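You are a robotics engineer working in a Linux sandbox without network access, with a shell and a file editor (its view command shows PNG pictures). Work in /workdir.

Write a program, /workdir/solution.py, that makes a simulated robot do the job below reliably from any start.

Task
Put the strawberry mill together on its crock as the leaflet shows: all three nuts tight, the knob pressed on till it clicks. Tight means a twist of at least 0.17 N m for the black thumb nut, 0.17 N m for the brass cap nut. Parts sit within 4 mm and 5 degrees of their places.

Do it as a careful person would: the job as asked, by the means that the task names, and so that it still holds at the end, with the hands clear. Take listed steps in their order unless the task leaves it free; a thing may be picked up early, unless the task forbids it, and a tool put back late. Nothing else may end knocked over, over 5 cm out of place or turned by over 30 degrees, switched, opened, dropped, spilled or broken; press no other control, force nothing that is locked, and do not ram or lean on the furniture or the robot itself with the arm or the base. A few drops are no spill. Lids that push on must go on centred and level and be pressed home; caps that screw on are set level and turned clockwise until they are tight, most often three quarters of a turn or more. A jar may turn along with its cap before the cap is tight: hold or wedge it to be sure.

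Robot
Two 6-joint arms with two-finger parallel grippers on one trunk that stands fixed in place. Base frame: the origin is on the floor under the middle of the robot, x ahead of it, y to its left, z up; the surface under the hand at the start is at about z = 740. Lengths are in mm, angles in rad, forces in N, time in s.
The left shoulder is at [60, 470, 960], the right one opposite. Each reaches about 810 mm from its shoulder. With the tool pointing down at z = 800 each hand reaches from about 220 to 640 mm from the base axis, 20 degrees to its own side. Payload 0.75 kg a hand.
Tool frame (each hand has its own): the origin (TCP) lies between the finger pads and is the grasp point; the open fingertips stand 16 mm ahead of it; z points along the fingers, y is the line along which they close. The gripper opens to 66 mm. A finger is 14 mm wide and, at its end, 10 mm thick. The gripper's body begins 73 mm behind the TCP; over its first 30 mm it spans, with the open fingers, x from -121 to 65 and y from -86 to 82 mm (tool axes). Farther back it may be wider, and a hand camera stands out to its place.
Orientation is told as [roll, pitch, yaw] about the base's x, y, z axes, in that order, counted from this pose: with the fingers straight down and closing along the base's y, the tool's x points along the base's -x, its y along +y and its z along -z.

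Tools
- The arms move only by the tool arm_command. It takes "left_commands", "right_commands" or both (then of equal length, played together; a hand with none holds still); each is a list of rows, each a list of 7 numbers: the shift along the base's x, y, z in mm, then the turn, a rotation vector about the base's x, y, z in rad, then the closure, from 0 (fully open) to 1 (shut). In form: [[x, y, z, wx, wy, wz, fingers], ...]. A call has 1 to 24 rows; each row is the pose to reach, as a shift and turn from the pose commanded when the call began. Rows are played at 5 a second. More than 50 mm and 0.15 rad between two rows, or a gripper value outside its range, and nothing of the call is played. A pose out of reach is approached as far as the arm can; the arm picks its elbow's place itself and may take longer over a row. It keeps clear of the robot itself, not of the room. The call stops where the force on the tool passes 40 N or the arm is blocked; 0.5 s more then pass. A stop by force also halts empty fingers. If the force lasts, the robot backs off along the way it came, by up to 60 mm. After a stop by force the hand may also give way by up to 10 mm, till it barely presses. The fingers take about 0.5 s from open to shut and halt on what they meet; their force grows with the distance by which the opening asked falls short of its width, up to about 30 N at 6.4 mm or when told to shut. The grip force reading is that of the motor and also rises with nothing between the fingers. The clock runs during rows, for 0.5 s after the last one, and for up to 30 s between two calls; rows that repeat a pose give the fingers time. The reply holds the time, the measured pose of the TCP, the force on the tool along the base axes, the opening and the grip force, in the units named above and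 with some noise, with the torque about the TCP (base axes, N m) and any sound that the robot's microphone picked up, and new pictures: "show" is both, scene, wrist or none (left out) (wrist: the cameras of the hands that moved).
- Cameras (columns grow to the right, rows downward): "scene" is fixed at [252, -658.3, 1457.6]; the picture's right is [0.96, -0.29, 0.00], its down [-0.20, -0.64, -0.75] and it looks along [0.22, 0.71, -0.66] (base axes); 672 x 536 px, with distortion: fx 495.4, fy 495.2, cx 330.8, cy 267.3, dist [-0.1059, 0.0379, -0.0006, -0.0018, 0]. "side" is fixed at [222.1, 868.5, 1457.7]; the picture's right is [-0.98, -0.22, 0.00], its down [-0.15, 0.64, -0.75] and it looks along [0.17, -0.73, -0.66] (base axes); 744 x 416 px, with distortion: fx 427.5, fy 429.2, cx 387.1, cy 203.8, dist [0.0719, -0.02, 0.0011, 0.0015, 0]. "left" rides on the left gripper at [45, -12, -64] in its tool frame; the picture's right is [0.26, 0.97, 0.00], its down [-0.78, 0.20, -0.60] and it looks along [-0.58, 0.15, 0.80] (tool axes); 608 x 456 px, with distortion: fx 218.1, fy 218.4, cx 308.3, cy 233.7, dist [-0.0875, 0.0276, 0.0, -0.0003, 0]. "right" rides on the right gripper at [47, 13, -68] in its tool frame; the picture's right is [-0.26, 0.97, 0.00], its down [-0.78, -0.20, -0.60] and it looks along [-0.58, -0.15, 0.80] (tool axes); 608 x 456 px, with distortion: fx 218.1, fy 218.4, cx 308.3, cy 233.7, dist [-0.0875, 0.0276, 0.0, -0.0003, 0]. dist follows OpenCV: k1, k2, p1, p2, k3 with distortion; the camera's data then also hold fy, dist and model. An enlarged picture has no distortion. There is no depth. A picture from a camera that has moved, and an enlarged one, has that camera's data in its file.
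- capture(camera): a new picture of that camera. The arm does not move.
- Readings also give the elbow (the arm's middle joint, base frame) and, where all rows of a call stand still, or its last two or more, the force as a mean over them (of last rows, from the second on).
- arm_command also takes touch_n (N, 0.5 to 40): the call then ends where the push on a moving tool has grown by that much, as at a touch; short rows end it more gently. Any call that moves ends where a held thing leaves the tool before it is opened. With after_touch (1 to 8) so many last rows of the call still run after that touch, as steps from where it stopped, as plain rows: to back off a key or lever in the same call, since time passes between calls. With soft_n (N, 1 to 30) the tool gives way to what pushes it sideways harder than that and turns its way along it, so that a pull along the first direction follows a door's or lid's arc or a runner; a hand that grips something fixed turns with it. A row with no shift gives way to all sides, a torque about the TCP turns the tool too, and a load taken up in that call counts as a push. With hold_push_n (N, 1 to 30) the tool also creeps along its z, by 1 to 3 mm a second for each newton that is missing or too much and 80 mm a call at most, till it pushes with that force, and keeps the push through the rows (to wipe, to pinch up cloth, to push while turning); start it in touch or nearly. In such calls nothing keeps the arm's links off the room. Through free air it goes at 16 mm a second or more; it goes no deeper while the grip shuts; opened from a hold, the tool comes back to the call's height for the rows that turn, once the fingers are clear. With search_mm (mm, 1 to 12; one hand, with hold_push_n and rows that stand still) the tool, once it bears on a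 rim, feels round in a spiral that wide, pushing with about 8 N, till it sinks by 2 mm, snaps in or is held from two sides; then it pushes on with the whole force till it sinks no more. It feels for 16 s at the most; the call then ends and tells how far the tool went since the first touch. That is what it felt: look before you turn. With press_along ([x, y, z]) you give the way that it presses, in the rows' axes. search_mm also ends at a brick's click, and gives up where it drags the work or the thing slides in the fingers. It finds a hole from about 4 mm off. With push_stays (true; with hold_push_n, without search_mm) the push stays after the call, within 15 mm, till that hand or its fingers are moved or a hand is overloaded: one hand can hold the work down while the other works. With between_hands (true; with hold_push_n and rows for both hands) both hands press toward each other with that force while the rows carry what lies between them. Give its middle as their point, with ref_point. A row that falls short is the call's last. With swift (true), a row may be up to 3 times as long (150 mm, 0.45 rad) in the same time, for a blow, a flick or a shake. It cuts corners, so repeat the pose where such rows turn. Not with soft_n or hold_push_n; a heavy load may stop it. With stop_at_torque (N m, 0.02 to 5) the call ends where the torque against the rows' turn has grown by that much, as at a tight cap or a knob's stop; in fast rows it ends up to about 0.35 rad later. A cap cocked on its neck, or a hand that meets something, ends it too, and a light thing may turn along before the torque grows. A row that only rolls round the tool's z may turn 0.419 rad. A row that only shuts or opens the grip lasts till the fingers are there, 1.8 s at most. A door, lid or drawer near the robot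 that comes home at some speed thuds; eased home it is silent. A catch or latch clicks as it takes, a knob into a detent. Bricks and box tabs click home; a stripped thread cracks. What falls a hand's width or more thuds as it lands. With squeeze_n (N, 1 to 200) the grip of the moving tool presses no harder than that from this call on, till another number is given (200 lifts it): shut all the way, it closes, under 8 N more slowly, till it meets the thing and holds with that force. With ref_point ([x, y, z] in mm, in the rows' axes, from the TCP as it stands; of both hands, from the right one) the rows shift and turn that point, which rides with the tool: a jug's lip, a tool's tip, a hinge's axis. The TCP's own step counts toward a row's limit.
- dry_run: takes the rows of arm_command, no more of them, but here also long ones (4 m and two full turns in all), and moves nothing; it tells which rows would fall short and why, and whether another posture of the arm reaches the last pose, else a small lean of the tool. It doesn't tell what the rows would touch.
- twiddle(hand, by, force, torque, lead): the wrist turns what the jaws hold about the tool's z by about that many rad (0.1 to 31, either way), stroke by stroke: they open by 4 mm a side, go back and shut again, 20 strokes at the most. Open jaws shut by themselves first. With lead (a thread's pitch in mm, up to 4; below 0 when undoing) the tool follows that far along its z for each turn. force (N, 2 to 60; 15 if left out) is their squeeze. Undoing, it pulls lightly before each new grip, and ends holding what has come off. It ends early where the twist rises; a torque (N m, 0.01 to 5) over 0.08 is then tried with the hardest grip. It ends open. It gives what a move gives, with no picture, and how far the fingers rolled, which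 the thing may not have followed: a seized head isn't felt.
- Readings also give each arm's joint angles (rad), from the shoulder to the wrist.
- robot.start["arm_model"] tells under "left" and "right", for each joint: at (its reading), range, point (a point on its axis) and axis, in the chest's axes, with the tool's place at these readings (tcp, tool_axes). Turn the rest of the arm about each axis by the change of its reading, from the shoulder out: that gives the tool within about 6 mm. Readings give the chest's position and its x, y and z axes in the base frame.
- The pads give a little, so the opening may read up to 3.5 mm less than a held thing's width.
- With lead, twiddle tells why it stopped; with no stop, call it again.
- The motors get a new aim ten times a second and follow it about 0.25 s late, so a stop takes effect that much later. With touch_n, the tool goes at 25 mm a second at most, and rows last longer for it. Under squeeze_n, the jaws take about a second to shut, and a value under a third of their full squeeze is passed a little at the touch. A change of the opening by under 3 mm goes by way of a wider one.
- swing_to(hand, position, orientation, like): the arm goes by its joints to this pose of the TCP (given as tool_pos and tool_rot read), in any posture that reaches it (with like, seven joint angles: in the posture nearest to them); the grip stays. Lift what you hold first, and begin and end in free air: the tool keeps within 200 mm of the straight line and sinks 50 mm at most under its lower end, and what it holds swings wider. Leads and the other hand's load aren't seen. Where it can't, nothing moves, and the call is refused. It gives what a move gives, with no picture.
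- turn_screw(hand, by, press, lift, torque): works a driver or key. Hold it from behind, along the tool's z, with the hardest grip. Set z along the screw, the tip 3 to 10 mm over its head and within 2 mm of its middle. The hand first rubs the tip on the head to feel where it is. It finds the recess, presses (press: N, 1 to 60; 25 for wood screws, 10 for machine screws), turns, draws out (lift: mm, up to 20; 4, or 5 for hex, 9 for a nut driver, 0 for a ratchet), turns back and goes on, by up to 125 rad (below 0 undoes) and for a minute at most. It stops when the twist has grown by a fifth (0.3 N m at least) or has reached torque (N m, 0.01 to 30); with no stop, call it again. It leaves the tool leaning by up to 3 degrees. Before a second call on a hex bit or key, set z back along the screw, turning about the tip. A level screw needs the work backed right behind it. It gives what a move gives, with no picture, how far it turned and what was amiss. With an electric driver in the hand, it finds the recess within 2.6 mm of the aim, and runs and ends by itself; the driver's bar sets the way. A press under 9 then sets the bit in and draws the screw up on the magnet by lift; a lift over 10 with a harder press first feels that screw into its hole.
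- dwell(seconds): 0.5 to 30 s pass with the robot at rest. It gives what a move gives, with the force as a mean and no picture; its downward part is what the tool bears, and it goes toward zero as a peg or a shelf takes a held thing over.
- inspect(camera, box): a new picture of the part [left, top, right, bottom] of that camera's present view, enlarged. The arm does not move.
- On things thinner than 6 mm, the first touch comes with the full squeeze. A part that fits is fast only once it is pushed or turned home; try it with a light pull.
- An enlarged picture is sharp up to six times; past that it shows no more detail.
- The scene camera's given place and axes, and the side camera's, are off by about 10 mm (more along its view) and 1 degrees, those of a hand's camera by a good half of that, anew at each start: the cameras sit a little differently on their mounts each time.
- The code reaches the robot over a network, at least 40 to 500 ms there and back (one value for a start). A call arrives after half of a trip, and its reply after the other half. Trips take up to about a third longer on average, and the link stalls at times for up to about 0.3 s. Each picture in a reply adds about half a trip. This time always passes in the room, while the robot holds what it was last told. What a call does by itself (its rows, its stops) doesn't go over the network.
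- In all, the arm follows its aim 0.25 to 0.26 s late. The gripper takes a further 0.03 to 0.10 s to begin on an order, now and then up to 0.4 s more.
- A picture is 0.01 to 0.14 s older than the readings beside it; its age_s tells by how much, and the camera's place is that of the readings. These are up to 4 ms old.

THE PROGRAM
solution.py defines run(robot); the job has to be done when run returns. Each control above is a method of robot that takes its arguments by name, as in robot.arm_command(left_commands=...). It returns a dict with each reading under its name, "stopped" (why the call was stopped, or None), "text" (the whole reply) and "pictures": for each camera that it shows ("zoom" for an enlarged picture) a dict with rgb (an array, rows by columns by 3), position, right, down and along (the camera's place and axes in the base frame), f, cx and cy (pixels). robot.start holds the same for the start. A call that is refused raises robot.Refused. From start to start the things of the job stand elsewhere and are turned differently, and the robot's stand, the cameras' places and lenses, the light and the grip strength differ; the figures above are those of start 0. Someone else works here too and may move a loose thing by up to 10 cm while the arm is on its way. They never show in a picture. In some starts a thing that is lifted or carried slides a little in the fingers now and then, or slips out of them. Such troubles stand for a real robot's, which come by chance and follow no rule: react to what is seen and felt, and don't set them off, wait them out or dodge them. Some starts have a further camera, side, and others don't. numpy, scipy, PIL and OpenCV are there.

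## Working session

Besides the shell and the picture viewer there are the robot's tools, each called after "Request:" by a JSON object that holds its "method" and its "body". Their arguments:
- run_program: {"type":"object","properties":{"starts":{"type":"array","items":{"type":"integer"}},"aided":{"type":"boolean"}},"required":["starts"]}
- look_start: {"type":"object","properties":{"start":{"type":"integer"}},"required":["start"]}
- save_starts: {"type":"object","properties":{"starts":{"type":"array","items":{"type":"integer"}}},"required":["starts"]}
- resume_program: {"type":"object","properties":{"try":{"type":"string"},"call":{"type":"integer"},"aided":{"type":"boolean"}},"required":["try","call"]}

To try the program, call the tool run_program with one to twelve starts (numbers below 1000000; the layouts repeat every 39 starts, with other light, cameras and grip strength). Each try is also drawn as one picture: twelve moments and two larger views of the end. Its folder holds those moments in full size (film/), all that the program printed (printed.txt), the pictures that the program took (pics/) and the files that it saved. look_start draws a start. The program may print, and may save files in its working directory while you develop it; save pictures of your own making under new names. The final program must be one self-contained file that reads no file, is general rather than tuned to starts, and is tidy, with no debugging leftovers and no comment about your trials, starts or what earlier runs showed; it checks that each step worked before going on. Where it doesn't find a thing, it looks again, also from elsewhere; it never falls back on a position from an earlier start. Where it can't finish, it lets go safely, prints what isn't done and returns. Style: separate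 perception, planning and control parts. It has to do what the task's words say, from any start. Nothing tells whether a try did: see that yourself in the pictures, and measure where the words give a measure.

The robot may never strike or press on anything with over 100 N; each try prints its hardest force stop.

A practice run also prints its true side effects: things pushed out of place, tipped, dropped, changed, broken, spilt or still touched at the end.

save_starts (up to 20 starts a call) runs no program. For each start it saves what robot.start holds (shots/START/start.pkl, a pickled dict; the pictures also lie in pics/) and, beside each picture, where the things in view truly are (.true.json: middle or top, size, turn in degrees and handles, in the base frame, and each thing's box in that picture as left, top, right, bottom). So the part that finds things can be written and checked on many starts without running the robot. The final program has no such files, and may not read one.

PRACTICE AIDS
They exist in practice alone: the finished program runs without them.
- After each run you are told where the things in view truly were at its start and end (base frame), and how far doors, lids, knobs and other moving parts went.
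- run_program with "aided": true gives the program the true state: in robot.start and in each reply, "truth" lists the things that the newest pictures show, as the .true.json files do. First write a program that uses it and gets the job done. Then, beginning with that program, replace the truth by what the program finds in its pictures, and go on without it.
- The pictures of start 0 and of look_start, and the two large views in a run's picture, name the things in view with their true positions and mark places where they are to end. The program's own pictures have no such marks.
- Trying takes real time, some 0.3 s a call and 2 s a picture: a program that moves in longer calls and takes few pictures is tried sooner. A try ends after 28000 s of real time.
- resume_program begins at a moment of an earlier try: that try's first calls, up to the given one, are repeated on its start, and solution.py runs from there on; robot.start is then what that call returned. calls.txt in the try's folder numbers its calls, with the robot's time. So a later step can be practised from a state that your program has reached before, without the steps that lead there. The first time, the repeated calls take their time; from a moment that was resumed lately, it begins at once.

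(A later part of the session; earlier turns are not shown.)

```bash
cd /workdir && cat src/00_head.py src/15_parts.py src/40_plan.py
```

```text
"""Assemble the strawberry mill on its crock.

The leaflet's order is: hopper, sieve, paddle, bar, the two thumb nuts, crank,
cap nut, knob.

The file's parts, in their order:
  geometry     poses and turns
  shapes       edge and solid models of the parts, the trays and the fingers
  perception   maps of the table, and fits of the models to the hands' pictures
  kinematics   the arms' joints, and their errors as learnt from pictures
  planning     grasps, free places and ways through the room
  control      moves that allow for soft and sticking joints
  skills       moving, looking and holding; finding things; putting parts on; making them fast
  the job      the steps in their order, and recovery from setbacks

Lengths are in mm, angles in rad.  A pose is a 4 x 4 matrix; a part's frame has
its origin in the middle of its underside and z up.
"""
import collections
import contextlib
import copy
import functools
import itertools

import cv2
import numpy as np
from scipy import ndimage
from scipy.spatial import ConvexHull, cKDTree
from scipy.spatial.transform import Rotation

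# =============================================================================
# Geometry
# =============================================================================

DEG = np.pi / 180
UP = np.array([0.0, 0.0, 1.0])
FINGERS_DOWN = np.diag([-1.0, 1.0, -1.0])


def unit(v):
    v = np.asarray(v, float)
    return v / np.maximum(np.linalg.norm(v, axis=-1, keepdims=True), 1e-9)


def norm(v):
    return float(np.linalg.norm(v))


def wrap(angle, period=2 * np.pi):
    return (angle + period / 2) % period - period / 2


def turn(vector):
    """Rotation matrix of a rotation vector."""
    return cv2.Rodrigues(np.asarray(vector, float))[0]


def turn_of(matrix):
    """Rotation vector of a rotation matrix."""
    return Rotation.from_matrix(matrix[:3, :3]).as_rotvec()


def about_z(angle):
    return turn([0, 0, angle])


def turn_between(a, b):
    """The smallest rotation that takes direction a to direction b."""
    a, b = unit(a), unit(b)
    axis = np.cross(a, b)
    return turn(unit(axis) * np.arctan2(norm(axis), a @ b))


def pose(position=(0, 0, 0), rotation=None):
    result = np.eye(4)
    result[:3, 3] = position
    if rotation is not None:
        result[:3, :3] = rotation
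    return result


def standing(x, y, z, yaw=0.0):
    return pose((x, y, z), about_z(yaw))


def inverse(frame):
    return pose(-frame[:3, :3].T @ frame[:3, 3], frame[:3, :3].T)


def carry(frame, points):
    """Points given in a frame, expressed in that frame's parent."""
    return np.asarray(points, float) @ frame[:3, :3].T + frame[:3, 3]


def shifted(frame, by):
    return pose(frame[:3, 3] + by, frame[:3, :3])


def turned_about(frame, point, rotation):
    return pose(point + rotation @ (frame[:3, 3] - point), rotation @ frame[:3, :3])


def move_about(centre, vector):
    """The move made of a shift and a turn about centre."""
    rotation = turn(vector[3:])
    return pose(centre + vector[:3] - rotation @ centre, rotation)


def difference(frame, goal, centre):
    """The shift and the turn about centre that take a frame to its goal."""
    move = goal @ inverse(frame)
    return np.r_[carry(move, centre) - centre, turn_of(move)]


def yaw_of(frame):
    return float(np.arctan2(frame[1, 0], frame[0, 0]))


def tilt_of(frame):
    return float(np.arccos(np.clip(frame[2, 2], -1, 1)))


def heading(angle):
    return np.array([np.cos(angle), np.sin(angle), 0.0])


def bearing(vector):
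    return float(np.arctan2(vector[1], vector[0]))


def interpolated(at, marks, rows):
    return np.array([np.interp(at, marks, column) for column in rows.T])


def skew(v):
    return np.array([[0, -v[2], v[1]], [v[2], 0, -v[0]], [-v[1], v[0], 0]])


def crock_shape():
    s = Shape(1.5, np.pi)
    s.ring(69, 105, COOL, skip=lambda x, y: abs(y) < 22)
    s.ring(62.8, 105, -BRIGHT)
    s.wall(69, 8, 69, 100, weight=0.5)
    s.lathe([(0, 0), (63, 0), (69, 6), (69, 105), (65.9, 106), (62.8, 105), (62.8, 6), (0, 6)])
    ridge = [(14.35, 106), (17.35, 110.6), (21.9, 110.5)]
    for k in (1, -1):
        s.path([(k * 101.9, -k * 19, 102.8), (k * 101.9, k * 19, 102.8)], COOL, 2)
        s.prism(rectangle(k * 64, k * 101.5, -20.6, 20.6), 94, 104.5)
        for j in (1, -1):
            for y, z in ridge:
                s.path([(k * 76.5, j * y, z), (k * 99.5, j * y, z)], weight=2)
            for x in (76, 99.9):
                s.path([(k * x, j * y, z) for y, z in ridge], weight=2)
            s.hull([(k * x, j * y, z) for x in (76, 99.9) for y, z in ridge + [(14.5, 104), (19, 104)]])
    return s


def hopper_shape():
    s = Shape(1.5, np.pi)
    s.ring(68, 49, COOL, skip=lambda x, y: abs(y) < 15)
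    s.ring(57.7, 49, -COOL)
    s.ring(46.65, 2.9, COOL)
    s.ring(36.8, 2.9, -COOL)
    s.ring(68, 45.2, weight=0.3, skip=lambda x, y: abs(y) < 15)
    s.lathe([(36.8, 0), (48.7, 0), (60.5, 45.2), (68, 45.2), (68, 49), (57.7, 49), (46.65, 2.9), (36.8, 2.9)])
    for k in (1, -1):
        s.outline([(k * 66.5, -k * 13.3), (k * 99.8, -k * 13.3), (k * 99.8, k * 13.3), (k * 66.5, k * 13.3)],
                  48.6, COOL, closed=False)
        s.prism(rectangle(k * 63, k * 99.8, -13.3, 13.3), 45.2, 48.6)
        s.pin(3, 48.6, 62.8, 0.9, at=(k * STUD_X, 0))
    return s


def sieve_shape():
    s = Shape(0.8)
    s.ring(44.8, 3, COOL)
    s.ring(44.8, 0, weight=0.3)
    s.rod(44.8, 0, 3)
    s.pin(6, 3, 21, 1.8)
    return s


def paddle_shape():
    s = Shape(0.7, np.pi)
    s.ring(10.3, 24)
    s.wall(10.3, 6, 10.3, 24, weight=0.5)
    s.rod(10.3, 0, 24)
    s.wall(6, 24, 6, 52)
    s.ring(6, 52, weight=0.5)
    s.rod(6, 0, 52)
    corners = hexagon(9.6, -30 * DEG)
    s.outline(corners, 60)
    s.prism(corners, 51, 60)
    for x, y in corners:
        s.path([(x, y, 52), (x, y, 60)])
    s.pin(2.85, 60, 67, 0.8)
    for start in (0, np.pi):
        rim = np.c_[arc(42, start, start + 120.5 * DEG, 13), np.linspace(3, 19, 13)]
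        hub = rim * (0.25, 0.25, 1)
        s.path([hub[0], *rim, hub[-1]], DARK)
        for k in range(0, 12, 2):
            patch = np.vstack([rim[k:k + 3], hub[k:k + 3]])
            s.hull(np.vstack([patch - (0, 0, 0.5), patch - (0, 0, 3)]))
    return s


def bar_shape():
    s = Shape(1.0, np.pi)
    holes = [(0, 0, 6.95), (STUD_X, 0, 3.95), (-STUD_X, 0, 3.95)]
    for z, weight in ((6, 1.0), (0, 0.6)):
        for k in (1, -1):
            s.outline([(-k * 100, -k * 12.9), (k * 100, -k * 12.9)], z, RED, 0.4 * weight, closed=False)
            s.outline([(k * 100, -k * 12.9), (k * 100, k * 12.9)], z, RED, 1.5 * weight, closed=False)
        for x, y, radius in holes:
            s.ring(radius, z, -RED, 1.5, at=(x, y))
    s.prism(rectangle(-100, 100, -13, 13), 0, 6, holes)
    return s


def nut_shape():
    s = Shape(0.5)
    s.ring(12.1, 14, COOL)
    s.ring(3.25, 14, DARK)
    s.wall(12.4, 4.4, 12.4, 13.5, DARK)
    s.ring(12.4, 4.4, DARK, 0.5)
    s.lathe([(0, 0), (8, 0), (8, 4.4), (12.4, 4.4), (12.4, 14), (0, 14)])
    return s


def drum_shape(radius, height, cue):
    """A plain upright cylinder with a chamfered top."""
    s = Shape(0.5)
    s.ring(radius - 1.2, height)
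    s.ring(radius, height - 1.2, cue, 0.6)
    s.wall(radius, 0.5, radius, height - 1.2, cue)
    s.ring(radius, 0.5, cue, 0.5)
    s.lathe([(0, 0), (radius, 0), (radius, height - 1.2), (radius - 1.2, height), (0, height)])
    return s


def crank_shape():
    """The origin lies in the hexagon hole, and x points to the pin.

    The steel mirrors the wood in all faces but the one that is up, so other edges show when it is overturned.
    """
    s = Shape(0.6, 2 * np.pi)
    half = arc(8.1, 0, 88.6 * DEG, 5, (58.0, 1.1)) + arc(5.25, 88.6 * DEG, np.pi, 5, (-5.9, 5.6))
    corners = half + [(x, -y) for x, y in half[::-1]]
    s.outline(corners, 8, COOL)
    s.outline(corners, 0, weight=0.3)
    s.outline(hexagon(10.35, 30 * DEG), 8, -COOL)
    s.prism(corners, 0, 8, [(0, 0, 5.4)])
    s.pin(4.0, 8, 26, 1.7, at=(CRANK_ARM, 0))
    for side in (1, -1, 0):
        lying = Shape(0.6)
        if side:
            ridge = [(x, side * y) for x, y in half[2:8]]
            strip = [(x, y, 8) for x, y in ridge] + [(x, y, 0) for x, y in ridge[::-1]]
            lying.path((strip + strip[:1])[::-side], COOL)
            for z in (0, 8):
                lying.outline([(x, -y) for x, y in ridge], z, weight=0.2, closed=False)
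                lying.outline(hexagon(10.35, 30 * DEG), z, weight=0.7)
        else:
            lying.outline(corners[::-1], 0, COOL)
            lying.outline(hexagon(10.35, 30 * DEG)[::-1], 0, -COOL, 2)
        lying.pin(4.0, 8, 26, 1.7, 2.5, at=(CRANK_ARM, 0))
        s.overturned.append((np.array([0, side, abs(side) - 1]), lying))
    return s


def peg_shape(radius, height, chamfer):
    s = Shape(0.25)
    s.pin(radius, 0, height, chamfer)
    return s


def tray_shape(depth, rests):
    """A tray, with x along its long side; rests holds the wooden pieces on it as (outline, height)."""
    s = Shape(3.0, 2 * np.pi)
    x, y = TRAY_HALF
    s.prism(rectangle(-x, x, -y, y), 0, TRAY_FLOOR)
    for k in (1, -1):
        s.prism(rectangle(k * (x - RIM), k * x, -y, y), 0, depth)
        s.prism(rectangle(-x, x, k * (y - RIM), k * y), 0, depth)
    for corners, height in rests:
        s.prism(corners, 0, height)
    return s


def leaflet_shape():
    """The board that leans back; the origin is the middle of its foot."""
    s = Shape(3.0, 2 * np.pi)
    s.hull([(x, y, z) for x, z in ((0, 0), (195, 0), (195, 268), (0, 6)) for y in (-215, 215)])
    return s


def finger_shape(side):
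    """One finger of the shut gripper, in the tool's frame; side is the sign of its y."""
    front, rear, outer = (8.35, 0, 16), (-1.55, 0, 16), (8.35, 1.6, 16)
    front_root, rear_root, outer_root = (18.3, 5.3, -35), (-22.4, 5.75, -45), (18.7, 23.9, -35)
    mirror = np.array([1, side, 1.0])
    s = Shape(0.8)
    s.path(np.array([front, rear]) * mirror, weight=3)
    for a, b, share in ((rear, rear_root, 0.7), (outer, outer_root, 0.6)):
        s.path(np.array([a, a + share * np.subtract(b, a)]) * mirror)
    s.hull(np.array([front, rear, outer, (-1.55, 1.6, 16), front_root, rear_root, outer_root, (-22.4, 26, -45),
                     (21, 7, -44), (21, 26, -44), (18, 7, -60), (18, 26, -60), (-22, 7, -60), (-22, 26, -60)]) * mirror)
    return s


STUD_X = 86.0
CRANK_ARM = 56.0
TRAY_HALF, TRAY_FLOOR, RIM = np.array([160.0, 120.0]), 4.0, 5.0
SHAPES = dict(crock=crock_shape(), hopper=hopper_shape(), sieve=sieve_shape(), paddle=paddle_shape(),
              bar=bar_shape(), nut=nut_shape(), crank=crank_shape(),
              cap=drum_shape(11.5, 17, WARM), knob=drum_shape(11, 34, RED))
SHAPES.update({'left tray': tray_shape(18, [(rectangle(-90, -80, -65, -55), 20)]),
               'right tray': tray_shape(16, [(rectangle(x - 6, x + 6, 0, 100), 16) for x in (-50, 50)]
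                                        + [(rectangle(x - 6, x + 6, -85, -35), 16) for x in (65, 95)]),
               'leaflet': leaflet_shape(), 'second nut': SHAPES['nut']})
SHAPES.update({'stud': peg_shape(3, 8.2, 0.9), 'thread': peg_shape(2.85, 7.4, 0.8), 'sieve pin': peg_shape(6, 18, 1.8)})
FINGERS = {side: finger_shape(side) for side in (1, -1)}


def fingers_at(tool, gap):
    return [Body(shape, tool @ pose((0, side * gap / 2, 0))) for side, shape in FINGERS.items()]


# =============================================================================
# Planning
# =============================================================================

TIP = 16.0              # how far the fingertips stand ahead of the TCP
FINGER_HALF = 7.0       # half a finger's width
FULL_GAP = 66.0
SET_DOWN_RISE = 25.0
HOVER = 45.0            # how far from a grasp the hand stops to look
CROCK_RADIUS = 69.0
UPRIGHT_REACH = 552.0   # how far from its shoulder an upright hand can work on the mill
SCREWS = ('nut', 'second nut', 'cap')
UPRIGHT = (*SCREWS, 'knob')     # the parts that only an upright hand can put on
ANY_LEAN = np.pi
AMPLE_ROOM, SCANT_ROOM = 7.0, 3.5   # between a finger and its surroundings
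NUDGE = 18.0            # how far a part is slid in one go


class World:
    """Where everything stands."""

    def __init__(self):
        self.things = {}    # name -> Body; a held part is not among them
        self.table = None   # the edges of the table top, as line equations
        self.clutter = np.zeros((0, 2))     # points where nothing is to be put down

    def put(self, name, frame):
        self.things[name] = Body(SHAPES[name], frame)

    def frame(self, name):
        return self.things[name].frame

    def others(self, *names):
        return [body for name, body in self.things.items() if name not in names]

    def support(self, point):
        """The height of the table or the tray under a point."""
        return TABLE + TRAY_FLOOR * any(np.all(np.abs(carry(inverse(body.frame), point)[:2]) < TRAY_HALF)
                                        for name, body in self.things.items() if 'tray' in name)

    def grounded(self, name, frame):
        """A part's pose, lifted if it was measured to lie deeper than what bears it."""
        points = SHAPES[name].cloud(5.0)
        lowest = frame[2, 3] + np.min(points @ frame[2, :3]) - points[:, 2].min()
        return shifted(frame, max(self.support(frame[:3, 3]) - lowest, 0) * UP)

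    def floor_plan(self, *without):
        """Everything but the trays' floors, seen from above, as a search tree."""
        clouds = {name: carry(b.frame, b.shape.cloud(5.0)) for name, b in self.things.items() if name not in without}
        return cKDTree(np.vstack([points[points[:, 2] > TABLE + TRAY_FLOOR + 4] if 'tray' in name else points
                                  for name, points in clouds.items()])[:, :2])

    def move(self, names, move):
        for name in names:
            self.things[name] = self.things[name].moved(move)

    def clearance(self, cloud, without=(), most=20.0):
        """The least room left around some points, each with a radius."""
        points, radii = cloud[:, :3], cloud[:, 3]
        low, high, least = points.min(0), points.max(0), min(most, np.min(points[:, 2] - radii) - TABLE)
        for body in self.others(*without):
            tree = body.shape.surface()
            centre = carry(body.frame, (tree.mins + tree.maxes) / 2)
            if norm(centre - np.clip(centre, low, high)) < norm(tree.maxes - tree.mins) / 2 + most + radii.max():
                least = min(least, np.min(body.distances(points, most + radii.max()) - radii))
        return least


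def box_cloud(low, high, spacing):
    axes = [np.linspace(a, b, int((b - a) / spacing) + 2) for a, b in zip(low, high)]
    points = np.stack(np.meshgrid(*axes), -1).reshape(-1, 3)
    return points[np.any((points == low) | (points == high), axis=1)]


def with_radius(points, radius):
    return np.c_[points, np.broadcast_to(radius, len(points))]


def finger_cloud(side):
    """The room that a finger takes up.  Its end is blunter than it looks."""
< truncated lines 409-676 >
...nd.append(point)
                    yield frames

    def relay(self, name, goals, rise, lean, limit=np.inf):
        """The first leg of the best way to bring a part to a goal by way of a free spot, or None.

        The first leg is the less delicate one, so its cost counts half.
        """
        start, best = self.world.frame(name), None
        giver, taker = self.nearest(start[:3, 3]), self.nearest(goals[0][:3, 3])
        weights = [(giver, 1), (taker, 1 if lean == ANY_LEAN else 3)]
        spots = self.spots(name, weights, [self.world.frame('crock')[:3, 3]])
        spots = (frames for frames in spots if norm(frames[0][:3, 3] - start[:3, 3]) > 30)
        for count, frames in enumerate(itertools.islice(spots, 10)):
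            for choice in [[frame] for frame in frames] if name in ('bar', 'crank') else [frames]:
                second = self.transfer(name, choice[0], goals, rise, lean, limit, [taker])
                first = second and self.transfer(name, start, choice, SET_DOWN_RISE, limit=2 * (limit - second.cost))
                if first:
                    best, limit = first, first.cost / 2 + second.cost - 0.1
            if best and (count > 1 or limit < 1.5):
                break
        return best

    def next_leg(self, name, goals, rise, lean):
        """The transfer that takes a part to one of the goals, or else to a spot from where that is easier."""
        if self.finger_room(name) < 0:
            return None
        start = self.world.frame(name)
        direct = self.transfer(name, start, goals, rise, lean, 8.0)
        if direct and direct.cost < 2.4:
            return direct
        return (self.relay(name, goals, rise, lean, direct.cost - 0.4 if direct else np.inf) or direct
                or lean and self.transfer(name, start, goals, rise) or self.relay(name, goals, rise, ANY_LEAN))

    def aside(self, name, taker, avoid):
        """The best way to move a part away from some points, to where an arm can take it later; or None."""
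        if self.finger_room(name) < 0:
            return None
        start, best = self.world.frame(name), None
        spots = self.spots(name, [(self.nearest(start[:3, 3]), 1), (taker, 2)], avoid)
        for frames in itertools.islice(spots, 10):
            best = self.transfer(name, start, frames, SET_DOWN_RISE, limit=best.cost - 1 if best else np.inf) or best
            if best and best.cost < 2.4:
                break
        return best

    def turn_over(self, name):
        """The transfer that brings the overturned crank nearer to lying as it should; or None.

        A hand cannot lean enough to set it down level, so it is let go with a roll from which it falls flat.
        Failing that it is laid on its side with the pin towards the arm, or tipped from its back onto its side.
        """
        world, start = self.world, self.world.frame(name)
        arm = self.nearest(start[:3, 3])
        grasps = [grasp for grasp in overturned_grasps(start) if any(
            within_reach(hand, start @ grasp.tool) and self.station(hand, name, start, grasp) for hand in self.arms)]
        spots = list(itertools.islice(self.spots(name, [(arm, 2)], [world.frame('crock')[:3, 3]]), 6))
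        for roll in (32, 42, 110, 140) if grasps else ():
            best = None
            for frames in spots:
                goals = [world.grounded(name, rolled(frame, k * roll * DEG)) for frame in frames for k in (1, -1)]
                if roll > 90:
                    goals = [goal for goal in goals if unit(goal[:2, 2]) @ unit((arm.shoulder - goal[:3, 3])[:2]) > 0.5]
                limit = best.cost - 0.5 if best else np.inf
                best = self.transfer(name, start, goals, SET_DOWN_RISE, limit=limit, grasps=grasps) or best
                if best and best.cost < 2.4:
                    break
            if best:
                return best
        return None

    def resting_place(self, arm, avoid):
        """Where an arm can put down what it holds, and how far it may open there; at worst straight below."""
        grasp = copy.copy(grasps_of(arm.held)[0])
        grasp.tool, grasp.width = inverse(arm.grip), arm.gap + 1
        for frames in itertools.islice(self.spots(arm.held, [(arm, 3)], avoid), 30):
            places = [(frame, self.station(arm, arm.held, frame, grasp, SET_DOWN_RISE)) for frame in frames]
            places = [(station.cost + norm(turn_of(station.tool @ inverse(arm.tool))), frame, station.opening)
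                      for frame, station in places if station]
            if places:
                return min(places, key=lambda place: place[0])[1:]
        return shifted(arm.load, -35 * UP), arm.gap + 10

    def awkwardness(self, places, yaws, steps):
        """How ill a crock at these places and turns suits the screwing that is still to be done."""
        shoulders = np.array([arm.shoulder[:2] for arm in self.arms])

        def reach(points):
            distance = np.linalg.norm(points[..., None, :] - shoulders, axis=-1).min(-1)
            return (np.maximum(distance - 490, 0) / 50) ** 2 + 0.5 * np.maximum(distance - UPRIGHT_REACH, 0)

        cost = reach(places) + 0 * yaws
        for name, side in (('nut', 1), ('second nut', -1)):
            if name in steps:
                stud = reach(places + side * STUD_X * np.stack([np.cos(yaws), np.sin(yaws)], -1))
                cost = cost + (stud if name == steps[0] else np.minimum(stud, 4))
        if 'cap' in steps:
            holder = shoulders[np.linalg.norm(places[..., None, :] - shoulders, axis=-1).argmax(-1)] - places
            off_bar = np.abs(wrap(np.arctan2(holder[..., 1], holder[..., 0]) - yaws, np.pi))
            cost = cost + (np.maximum(50 * DEG - off_bar, 0) / (20 * DEG)) ** 2
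            cost = cost + (np.maximum(np.abs(np.linalg.norm(holder, axis=-1) - 690) - 80, 0) / 40) ** 2
        return cost

    def workplace(self, steps, mill, clear_of=None):
        """The best pose to drag the crock to, with the parts in its way; None if it stands well enough.

        With clear_of, what counts most is that a hand can get at that part.
        """
        world, start = self.world, self.world.frame('crock')
        here, yaws = start[:2, 3], yaw_of(start) + np.arange(-9, 9) * 10 * DEG
        small = [name for name in world.things if name.split()[-1] in LOOKS and name not in mill + ['hopper', 'bar']]
        grid = np.stack(np.meshgrid(np.arange(250, 620, 8.0), np.arange(-300, 300, 8.0)), -1).reshape(-1, 2)
        grid = np.vstack([here, grid[inside(world.table, grid) > 78]])
        ways = here + (grid - here)[:, None] * np.linspace(0, 1, 12)[:, None]
        room = world.floor_plan(*mill, *small).query(ways)[0]
        free = room.min(1) >= min(CROCK_RADIUS + 6, room[0, 0] - 1)
        cost = 0.002 * np.linalg.norm(grid - here, axis=1) + (np.maximum(95 - room[:, -1], 0) / 25) ** 2
        blocking = {}
        for name in small:
            gaps = cKDTree(placed(world.frame(name), part_cloud(name))[:, :2]).query(ways)[0]
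            struck = gaps.min(1) < min(CROCK_RADIUS + 15, gaps[0, 0] - 1)
            blocking[name] = struck | (gaps[:, -1] < min(125, gaps[0, 0] - 1))
            cost += blocking[name] * (0.8 + 2 * (gaps[0, 0] < 110))
            cost += 0.3 * (grid[:, 1] * world.frame(name)[1, 3] < 0) * (name in UPRIGHT)
        awkwardness = self.awkwardness(grid[:, None], yaws, steps)
        if clear_of:
            part = world.frame(clear_of)[:3, 3]
            approach = np.linspace(part, part + 130 * unit(self.nearest(part).shoulder - part), 8)[:, :2]
            cost += (np.maximum(210 - cKDTree(approach).query(grid)[0], 0) / 25) ** 2 + 50 * blocking.get(clear_of, 0)
            awkwardness = np.minimum(awkwardness, 6)
        cost = cost[:, None] + awkwardness + 0.3 * np.abs(yaws - yaw_of(start))
        k, j = np.unravel_index(np.argmin(np.where(free[:, None], cost, np.inf)), cost.shape)
        log('workplace', grid[k], yaws[j] / DEG, cost[k, j], 'now', cost[0, 9], self.awkwardness(grid[k], yaws[j], steps))  #dev
        if cost[0, 9] < cost[k, j] + 1:
            return None
        return standing(*grid[k], start[2, 3], yaws[j]), [name for name in small if blocking[name][k]]

    def drag(self, goal, mill):
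        """The hold that takes the crock farthest on its way to a pose, or None."""
        start = self.world.frame('crock')
        way, best = difference(start, goal, start[:3, 3]), None
        for arm, grasp in itertools.product(self.arms, grasps_of('crock')):
            pick = self.station(arm, 'crock', start, grasp, without=mill)
            for share in (1, 0.8, 0.6, 0.4) if pick else ():
                end = move_about(start[:3, 3], share * way) @ start
                place = self.station(arm, 'crock', end, grasp, without=mill)
                if place and arm.line(end @ grasp.tool, start @ grasp.tool):
                    plan = Transfer('crock', grasp, pick, place, end)
                    plan.cost += 8 * (1 - share) - unit(grasp.tool[:2, 3] @ start[:2, :2].T) @ way[:2] / 200
                    best = plan if best is None or plan.cost < best.cost else best
                    break
        return best

    def bar_hold(self):
        """The best grasp on the bar of the finished mill, with its station; or None."""
        grasps = [Grasp((x, 0, 3), yaw, lean * DEG, 26, 4)
                  for x in (36, -36) for yaw in (0, np.pi) for lean in (0, 12, 24)]
        holds = [(grasp, self.station(arm, 'bar', self.world.frame('bar'), grasp))
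                 for grasp in grasps for arm in self.arms]
        return min((hold for hold in holds if hold[1]), key=lambda hold: hold[0].cost + hold[1].cost, default=None)

    def crank_turn(self, arm, axis_frame):
        """The turn of the crank at which an arm can best hold it from the side."""
        shaft, bar = axis_frame[:3, 3], yaw_of(self.world.frame('bar'))
        towards = bearing(arm.shoulder - shaft)

        def cost(yaw):
            stops = [standing(*shaft, yaw) @ CRANK_HOLD.tool @ pose((0, 0, -back)) for back in (0, 100)]
            return (abs(wrap(yaw - towards)) + 4 * max(0.0, 55 * DEG - abs(wrap(yaw - bar, np.pi)))
                    + 10 * any(arm.calibration.joints_for(tool) is None for tool in stops))
        return min(towards + spaced(45 * DEG, 5 * DEG), key=cost)

    def route(self, arm, goal):
        """The legs of a way to a tool pose: up, across and down, no higher than need be.  None if there is none."""
        cloud = hand_cloud(arm.gap)
        if arm.held:
            cloud = np.vstack([cloud, placed(arm.grip, part_cloud(arm.held))])

        def room(joints):
            hand = placed(arm.calibration.tool(joints), cloud)
            return self.world.clearance(np.vstack([hand, forearm_cloud(arm, joints)]), most=16)

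        def passable(a, b, given, margin, growth):
            """Whether a leg keeps a margin; less will do near its ends, where only so much room is given."""
            span = difference(arm.calibration.tool(a), arm.calibration.tool(b), arm.calibration.tool(a)[:3, 3])
            length = norm(span[:3]) + 150 * np.abs(a - b).max()
            shares, path = np.linspace(0, 1, int(length / 18) + 2), np.array([a, *leg(arm, a, b)])
            for share in shares[np.argsort(np.abs(shares - 0.5))]:
                allowed = min(margin, given[0] + growth * share * length, given[1] + growth * (1 - share) * length)
                if room(interpolated(share, np.linspace(0, 1, len(path)), path)) < allowed - 1:
                    return False
            return True

        @functools.cache
        def raised(which, height, margin):
            """Joints over the start or the end; at full stretch the hand comes inward or leans out as it rises."""
            tool = arm.calibration.tool(ends[which])
            out = unit((tool[:3, 3] - arm.shoulder) * (1, 1, 0))
            for inward, lean in ((0, 0), (20, 0), (40, 0), (0, 0.15), (70, 0), (0, 0.3)):
                joints = arm.calibration.joints_for(pose(tool[:3, 3] + height * UP - inward * out,
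                                                         turn(lean * np.cross(out, UP)) @ tool[:3, :3]))
                if joints is not None and passable(ends[which], joints, (rooms[which], margin), margin, 0):
                    return joints
            return None

        ends = arm.joints, arm.calibration.joints_for(goal)
        if ends[1] is None:
            return None
        rooms = [room(joints) for joints in ends]
        heights = sorted(itertools.product((0, 25, 60, 100, 150, 200), repeat=2), key=sum)
        for (across, rising), (up, down) in itertools.product(((14, 14), (9, 2)), heights):
            first, last = raised(0, up, rising) if up else ends[0], raised(1, down, rising) if down else ends[1]
            if (first is not None and last is not None
                    and passable(first, last, (across if up else rooms[0], across if down else rooms[1]), across, 0.2)):
                corners = [ends[0]] + [first] * bool(up) + [last] * bool(down) + [ends[1]]
                return [leg(arm, a, b) for a, b in zip(corners, corners[1:])]
        return None

    def viewpoint(self, arm, point, distance=170.0, lean=10 * DEG, sway=0.0, roll=0.0):
        """A free tool pose from which the camera sees a point beyond the fingertips, or None."""
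        for back, extra in itertools.product((0, 40, 80), np.arange(0, 60, 5) * DEG):
            axes = pointing(bearing(point - arm.shoulder), lean + extra, sway) @ about_z(-roll)
            tool = pose(point - axes @ (-10, arm.calibration.mount[1, 3], distance + back), axes)
            if (arm.calibration.joints_for(tool) is not None
                    and self.world.clearance(placed(tool, hand_cloud(FULL_GAP))) > 15):
                return tool
        return None

    def vantage(self, arm, bodies, blockers):
        """A tool pose nearby from which the held part leaves the camera a good view of some bodies."""
        cloud = np.vstack([hand_cloud(arm.gap), placed(arm.grip, part_cloud(arm.held))])
        room, best = min(self.world.clearance(placed(arm.tool, cloud)), 10), (np.inf, arm.tool)
        for aside, count, up in ((0, 1, 0), (35, 8, 10), (65, 8, 30)):
            for way in np.arange(count) * 2 * np.pi / count:
                tool = shifted(arm.tool, aside * heading(way) + up * UP)
                if aside and (not arm.line(tool) or self.world.clearance(placed(tool, cloud)) < room):
                    continue
                held = [Body(SHAPES[arm.held], shifted(tool @ arm.grip, 4 * heading(k * np.pi / 2))) for k in range(4)]
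                blur = vagueness(arm.lens_at(tool), bodies, fingers_at(tool, arm.gap) + held + blockers)
                best = min(best, (blur + aside / 300, tool), key=lambda found: found[0])
            if best[0] < 0.9:
                break
        log('vantage', best[0], (best[1] - arm.tool)[:3, 3].round())  #dev
        return best[1]
```

```bash
cd /workdir && sed -n 78,355p src/40_plan.py
```

```text
    return np.c_[points, np.broadcast_to(radius, len(points))]


def finger_cloud(side):
    """The room that a finger takes up.  Its end is blunter than it looks."""
    end, root = box_cloud((-FINGER_HALF, 0, -8), (FINGER_HALF, 10, TIP), 3), FINGERS[side].cloud(6.0)
    return np.vstack([with_radius(end * (1, side, 1), 0.0), with_radius(root[root[:, 2] <= -8], 2.0)])


FINGER_CLOUDS = {side: finger_cloud(side) for side in FINGERS}
PALM_CLOUD = with_radius(np.vstack([box_cloud((-26, -86, -105), (26, 86, -73), 10),
                                    box_cloud((-121, -25, -115), (-26, 25, -73), 10),
                                    box_cloud((26, -32, -105), (65, 32, -66), 10),
                                    box_cloud((-32, -32, -230), (32, 32, -105), 16)]), 5.0)


def placed(frame, cloud):
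    return np.c_[carry(frame, cloud[:, :3]), cloud[:, 3]]


def hand_cloud(gap):
    return np.vstack([PALM_CLOUD] + [cloud + (0, side * gap / 2, 0, 0) for side, cloud in FINGER_CLOUDS.items()])


def sweep_cloud(opening, width):
    """The open hand, and the room that its fingertips pass through as they shut on a part."""
    return np.vstack([hand_cloud(opening)] + [cloud[cloud[:, 2] > 6] + (0, side * gap / 2, 0, 0)
                                              for gap in np.arange(width + 5, opening - 2, 8)
                                              for side, cloud in FINGER_CLOUDS.items()])


def forearm_cloud(arm, joints):
    elbow, _, wrist = arm.chain.forward(joints)[2][2:5]
    return with_radius(wrist + np.outer(np.arange(0, 200, 25), unit(elbow - wrist)), 38.0)


def part_cloud(name):
    shape = SHAPES[name]
    return with_radius(shape.cloud(max(3.0, 5 * shape.spacing)), 0.0)


def pointing(yaw, lean, sway=0.0):
    """The tool's axes when it leans out along a compass direction, its camera on the inner side."""
    return about_z(yaw) @ turn([sway, -lean, 0]) @ FINGERS_DOWN


class Grasp:
    """A way to hold a part: the tool's pose in the part's frame, and the part's width there."""

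    def __init__(self, centre, yaw, lean, width, bite, cost=0.0, pad=2.5):
        axes = pointing(yaw, lean)
        lift = bite * (np.cos(lean) - 1) + (FINGER_HALF + 0.5) * abs(np.sin(lean)) - pad * np.sin(lean)
        self.tool = pose(np.array(centre) + max(lift, 0) * UP - axes @ (pad, 0, TIP - bite), axes)
        self.width, self.lean, self.cost = width, lean, cost + 2.0 * lean ** 2


def grasps_of(name):
    """The ways to hold a part that stands as it does in the mill."""
    around, both = np.arange(24) * 15 * DEG, (0, np.pi)
    leans = np.array([0, 12, 24, 35, 43, 50, 55]) * DEG
    either = np.array([0, 12, 24, 35, 45, -12, -24]) * DEG
    if name == 'crock':
        return [Grasp((k * 91, 0, 102), yaw, lean, 43.8, 9) for k in (1, -1) for yaw in both for lean in either]
    if name == 'hopper':
        return [Grasp((k * STUD_X, 0, 54.4), yaw + np.pi / 2, lean, 5.8, 5)
                for k in (1, -1) for yaw in both for lean in either]
    if name == 'bar':
        return [Grasp((x, 0, 3), yaw, lean, 26, bite, 0.1 / bite + abs(x) / 16)
                for x in (0, 24, -24) for yaw in both for lean in either for bite in (6, 2)]
    if name == 'crank':
        return ([Grasp((26, 0, 4.5), yaw, lean, 20.2, 3) for yaw in both for lean in either]
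                + [Grasp((CRANK_ARM, 0, 17), yaw, lean, 8, 6, 2.5, 0) for yaw in around for lean in leans])
    height, width, bite = dict(sieve=(12, 11, 7), paddle=(42, 12, 10), nut=(9.5, 25, 4), cap=(11, 23, 5),
                               knob=(22, 22, 10))[name.split()[-1]]
    return [Grasp((0, 0, height), yaw, lean, width, bite, pad=2.5 * np.sin(lean)) for yaw in around for lean in leans]


def overturned_grasps(frame):
    """The ways to hold the crank from above when it lies on its side or upside down."""
    grasps = [Grasp((CRANK_ARM, 0, 13.5), yaw * DEG, k * lean * DEG, 8, 4, pad=0)
              for yaw in range(0, 360, 15) for lean in (70, 80, 90, 100) for k in (1, -1)]
    for roll, centre, width in ((90, (26, -4, 4), 8), (-90, (26, 4, 4), 8), (180, (26, 0, -3.5), 20.2)):
        for yaw, lean in itertools.product((0, np.pi), (0, 12, 24, 35, 45, -12, -24)):
            grasps.append(Grasp(centre, yaw, lean * DEG, width, 4))
            grasps[-1].tool = rolled(np.eye(4), -roll * DEG) @ grasps[-1].tool
    for grasp in grasps:
        grasp.lean = np.pi - tilt_of(frame @ grasp.tool)
        grasp.cost = 2.0 * grasp.lean ** 2
    return [grasp for grasp in grasps if grasp.lean < 56 * DEG]


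def rolled(frame, angle):
    return frame @ pose(rotation=turn([angle, 0, 0]))


CRANK_HOLD = Grasp((53, 0, 5.8), np.pi, 80 * DEG, 18.6, 6)


def strain(arm, joints):
    """How awkward a posture is."""
    wrist = carry(arm.chain.forward(joints)[0], WRIST)
    return (max(0.0, norm(wrist - arm.shoulder) - 540) ** 2 / 4000 + 0.5 * joints[3] ** 2
            + 0.05 * joints[5] ** 2 + 3 * max(0.0, 0.7 - abs(joints[4])) ** 2 + 12 * max(0.0, joints[1] - 1.1))


class Station:
    """A pose at which an arm can open or shut its fingers on a part."""

    def __init__(self, arm, tool, above, opening, room, cost):
        self.arm, self.tool, self.above, self.opening = arm, tool, above, opening
        self.room, self.cost = room, cost   # room is what the fingers have to spare beside them


class Transfer:
    """A part's way in one hand from where it is to a goal."""

    def __init__(self, name, grasp, pick, place, goal):
        self.name, self.grasp, self.pick, self.place, self.goal = name, grasp, pick, place, goal
        self.arm, self.cost = pick.arm, grasp.cost + pick.cost + place.cost


def within_reach(arm, tool, allowance=10):
    return norm(carry(tool, WRIST) - arm.shoulder) < ARM_STRETCH + allowance


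def leg(arm, start, end):
    """Joint waypoints from one posture to another.  As far as it can, the wrist keeps a held part level."""
    if not arm.held:
        return [end]
    plain = np.linspace(start, end, int(np.abs(end - start).max() / 0.15) + 2)
    tools = [arm.chain.forward(joints)[0] for joints in plain]
    ups = [tool[:3, :3] @ arm.grip[:3, 2] for tool in tools]
    fixes = [turn_of(turn_between(up, wanted)) for up, wanted in zip(ups, np.linspace(ups[0], ups[-1], len(ups)))]
    for share in (1, 0.8, 0.6, 0.4) if max(map(norm, fixes)) > 2 * DEG else ():
        path = [start]
        for tool, fix, step in zip(tools[1:], fixes[1:], np.diff(plain, axis=0)):
            joints = arm.chain.solve(turned_about(tool, carry(tool, WRIST), turn(share * fix)), path[-1] + step)
            if (joints is None or joints[4] < 0.1 or not arm.chain.allows(joints)
                    or np.abs(joints - path[-1]).max() > 0.6):
                break
            path.append(joints)
        else:
            return path[1:]
    return [end]


class Planner:
    """Chooses grasps, places and ways through the room."""

    def __init__(self, world, arms):
        self.world, self.arms = world, arms
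        self.shunned = []   # the parts' names and the stations at which picking them went wrong

    def station(self, arm, name, frame, grasp, rise=None, without=()):
        """Check a grasp on a part at frame.  The hand comes along its fingers, or straight down from rise."""
        frame = self.world.grounded(name, frame)
        tool = frame @ grasp.tool
        above = tool @ pose((0, 0, -HOVER)) if rise is None else shifted(tool, rise * UP)
        if rise is not None and not within_reach(arm, above, -5):
            return None
        postures = []
        for stop in (tool, above, shifted(tool, 25 * UP)):
            postures.append(arm.calibration.joints_for(stop))
            if postures[-1] is None:
                return None
        if self.world.clearance(forearm_cloud(arm, postures[0]), [name]) < 5:
            return None
        best, part = None, Body(SHAPES[name], frame)
        for extra in (22, 14, 8, 5):
            opening = min(grasp.width + extra, FULL_GAP)
            hand, cloud = placed(tool, hand_cloud(opening)), placed(tool, sweep_cloud(opening, grasp.width))
            if (np.min(part.distances(hand[:, :3], 12) - hand[:, 3]) < 0.3
                    or self.world.clearance(cloud, [name, *without], 5) < 0.3
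                    or self.world.clearance(placed(above, hand_cloud(opening)), [name, *without], 5) < 4):
                continue
            room = self.world.clearance(cloud + (0, 0, 5, 0), [name, *without], AMPLE_ROOM)
            crowding = 0.12 * (AMPLE_ROOM - room) ** 2
            if best is None or crowding + (4 / extra) ** 2 < best.cost:
                best = Station(arm, tool, above, opening, room, crowding + (4 / extra) ** 2)
            if crowding < 0.05:
                break
        if best is not None:
            best.cost += max(strain(arm, joints) for joints in postures)
            best.cost += sum(n == name and s.arm is arm and norm(turn_of(inverse(s.tool) @ tool)) < 20 * DEG
                             and norm(s.tool[:3, 3] - tool[:3, 3]) < 30 for n, s in self.shunned)
        return best

    def transfer(self, name, start, goals, rise, lean=ANY_LEAN, limit=np.inf, arms=None, grasps=None):
        """The best way to bring a part from start to one of the goals in one go, or None."""
        best, cloud = None, placed(start, part_cloud(name))
        if any(self.world.clearance(cloud + (0, 0, up, 0), [name], 3) < 2 for up in (40, 70, 100)):
            return None
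        for arm in arms or self.arms:
            places = {}
            for grasp in sorted((g for g in grasps or grasps_of(name) if abs(g.lean) <= lean), key=lambda g: g.cost):
                if grasp.cost > limit:
                    break
                if not any(within_reach(arm, goal @ grasp.tool) for goal in goals):
                    continue
                pick = self.station(arm, name, start, grasp)
                for goal in goals if pick and grasp.cost + pick.cost < limit else ():
                    key = np.round(goal @ grasp.tool + 1e-4, 2).tobytes()
                    if key not in places:
                        places[key] = self.station(arm, name, goal, grasp, rise)
                    if places[key] and grasp.cost + pick.cost + places[key].cost < limit:
                        best = Transfer(name, grasp, pick, places[key], goal)
                        limit = best.cost - 0.02
        return best

    def finger_room(self, name):
        """The room for the fingers in the best grasp on a part, up to what will do; below 0 if there is no grasp."""
        frame, best = self.world.frame(name), -1.0
        for grasp, arm in itertools.product(sorted(grasps_of(name), key=lambda g: g.cost), self.arms):
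            station = within_reach(arm, frame @ grasp.tool) and self.station(arm, name, frame, grasp)
            best = max(best, station.room) if station else best
            if best >= SCANT_ROOM:
                break
        return best

    def way_out(self, name):
        """How the shut fingertips can slide a low round part towards the open, or None."""
        world, frame = self.world, self.world.frame(name)
        if name not in SCREWS or frame[2, 3] > TABLE + 10 or tilt_of(frame) > 5 * DEG:
            return None
        ways = np.array([heading(angle) for angle in np.arange(36) * 10 * DEG])
        rooms = world.floor_plan(name).query(frame[:2, 3] + ways[:, None, :2] * np.arange(0, 40, 3.0)[:, None])[0]
        scores = np.minimum(rooms, 40).mean(1) * (rooms.min(1) > min(rooms[0, 0], 15) - 0.7)
        if scores.max() < rooms[0, 0] + 2:
            return None
        way, top, best = NUDGE * ways[scores.argmax()], SHAPES[name].edges[:, 2].max(), None
        for lean, yaw, arm in itertools.product(np.arange(0, 50, 8) * DEG, np.arange(12) * 30 * DEG, self.arms):
            behind = -3 * bool(lean) * unit(way) @ frame[:3, :3]
            grasp = Grasp(behind + (top + 2) * UP, yaw, lean, 0, 0, pad=FINGER_HALF * bool(lean))
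            tool = frame @ grasp.tool
            stops = tool @ pose((0, 0, -HOVER)), tool, shifted(tool, way)
            postures = [arm.calibration.joints_for(stop) for stop in stops]
            if (all(joints is not None for joints in postures)
                    and all(world.clearance(placed(stop, hand_cloud(0)), [name], 4) > 3.5 for stop in stops)):
                cost = max(strain(arm, joints) for joints in postures) / 2
                station = Station(arm, tool, stops[0], 0, AMPLE_ROOM, cost)
                plan = Transfer(name, grasp, station, station, shifted(frame, way))
                best = plan if best is None or plan.cost < best.cost else best
        return best

    def neighbours(self, name, fixed):
        """The small loose parts close to a part, the closest first."""
        points = placed(self.world.frame(name), part_cloud(name))[:, :3]
        gaps = {other: body.distances(points, 35).min() for other, body in self.world.things.items()
                if other.split()[-1] in LOOKS and other not in (name, 'hopper', *fixed)}
        return sorted((other for other in gaps if gaps[other] < 35), key=gaps.get)

    def nearest(self, point):
        return min(self.arms, key=lambda arm: norm(point - arm.shoulder))

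    def spots(self, name, arms, avoid):
        """Free places for a part, each in all its turns; first those that suit the arms and lie far from avoid."""
        world, footprint = self.world, part_cloud(name)[::7, :3]
        plan, avoid = cKDTree(np.vstack([world.floor_plan(name).data, world.clutter])), cKDTree(np.array(avoid)[:, :2])
        grid = np.stack(np.meshgrid(np.arange(200, 700, 10), np.arange(-600, 600, 10), TABLE), -1).reshape(-1, 3)
        grid = grid[(inside(world.table, grid) > 35) & (plan.query(grid[:, :2])[0] > 28)]
        away = avoid.query(grid[:, :2])[0] - np.linalg.norm(footprint[:, :2], axis=1).max()
        cost = 1.5 * np.maximum(160 - away, 0) + np.maximum(50 - plan.query(grid[:, :2])[0], 0)
        for arm, weight in arms:
            distance = np.linalg.norm((grid - arm.shoulder)[:, :2], axis=1)
            cost = cost + weight * np.maximum(distance - 530, 0) + np.maximum(300 - distance, 0) + 0.02 * distance
        found = []
        for point in grid[away > 90][np.argsort(cost[away > 90])]:
            if all(norm(point - other) > 35 for other in found):
                frames = [standing(*point[:2], world.support(point), yaw) for yaw in np.arange(12) * 30 * DEG]
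                frames = [f for f in frames if plan.query(carry(f, footprint)[:, :2])[0].min() > 15
                          and inside(world.table, carry(f, footprint)).min() > 15]
                if frames:
                    found.append(point)
                    yield frames

    def relay(self, name, goals, rise, lean, limit=np.inf):
        """The first leg of the best way to bring a part to a goal by way of a free spot, or None.
```

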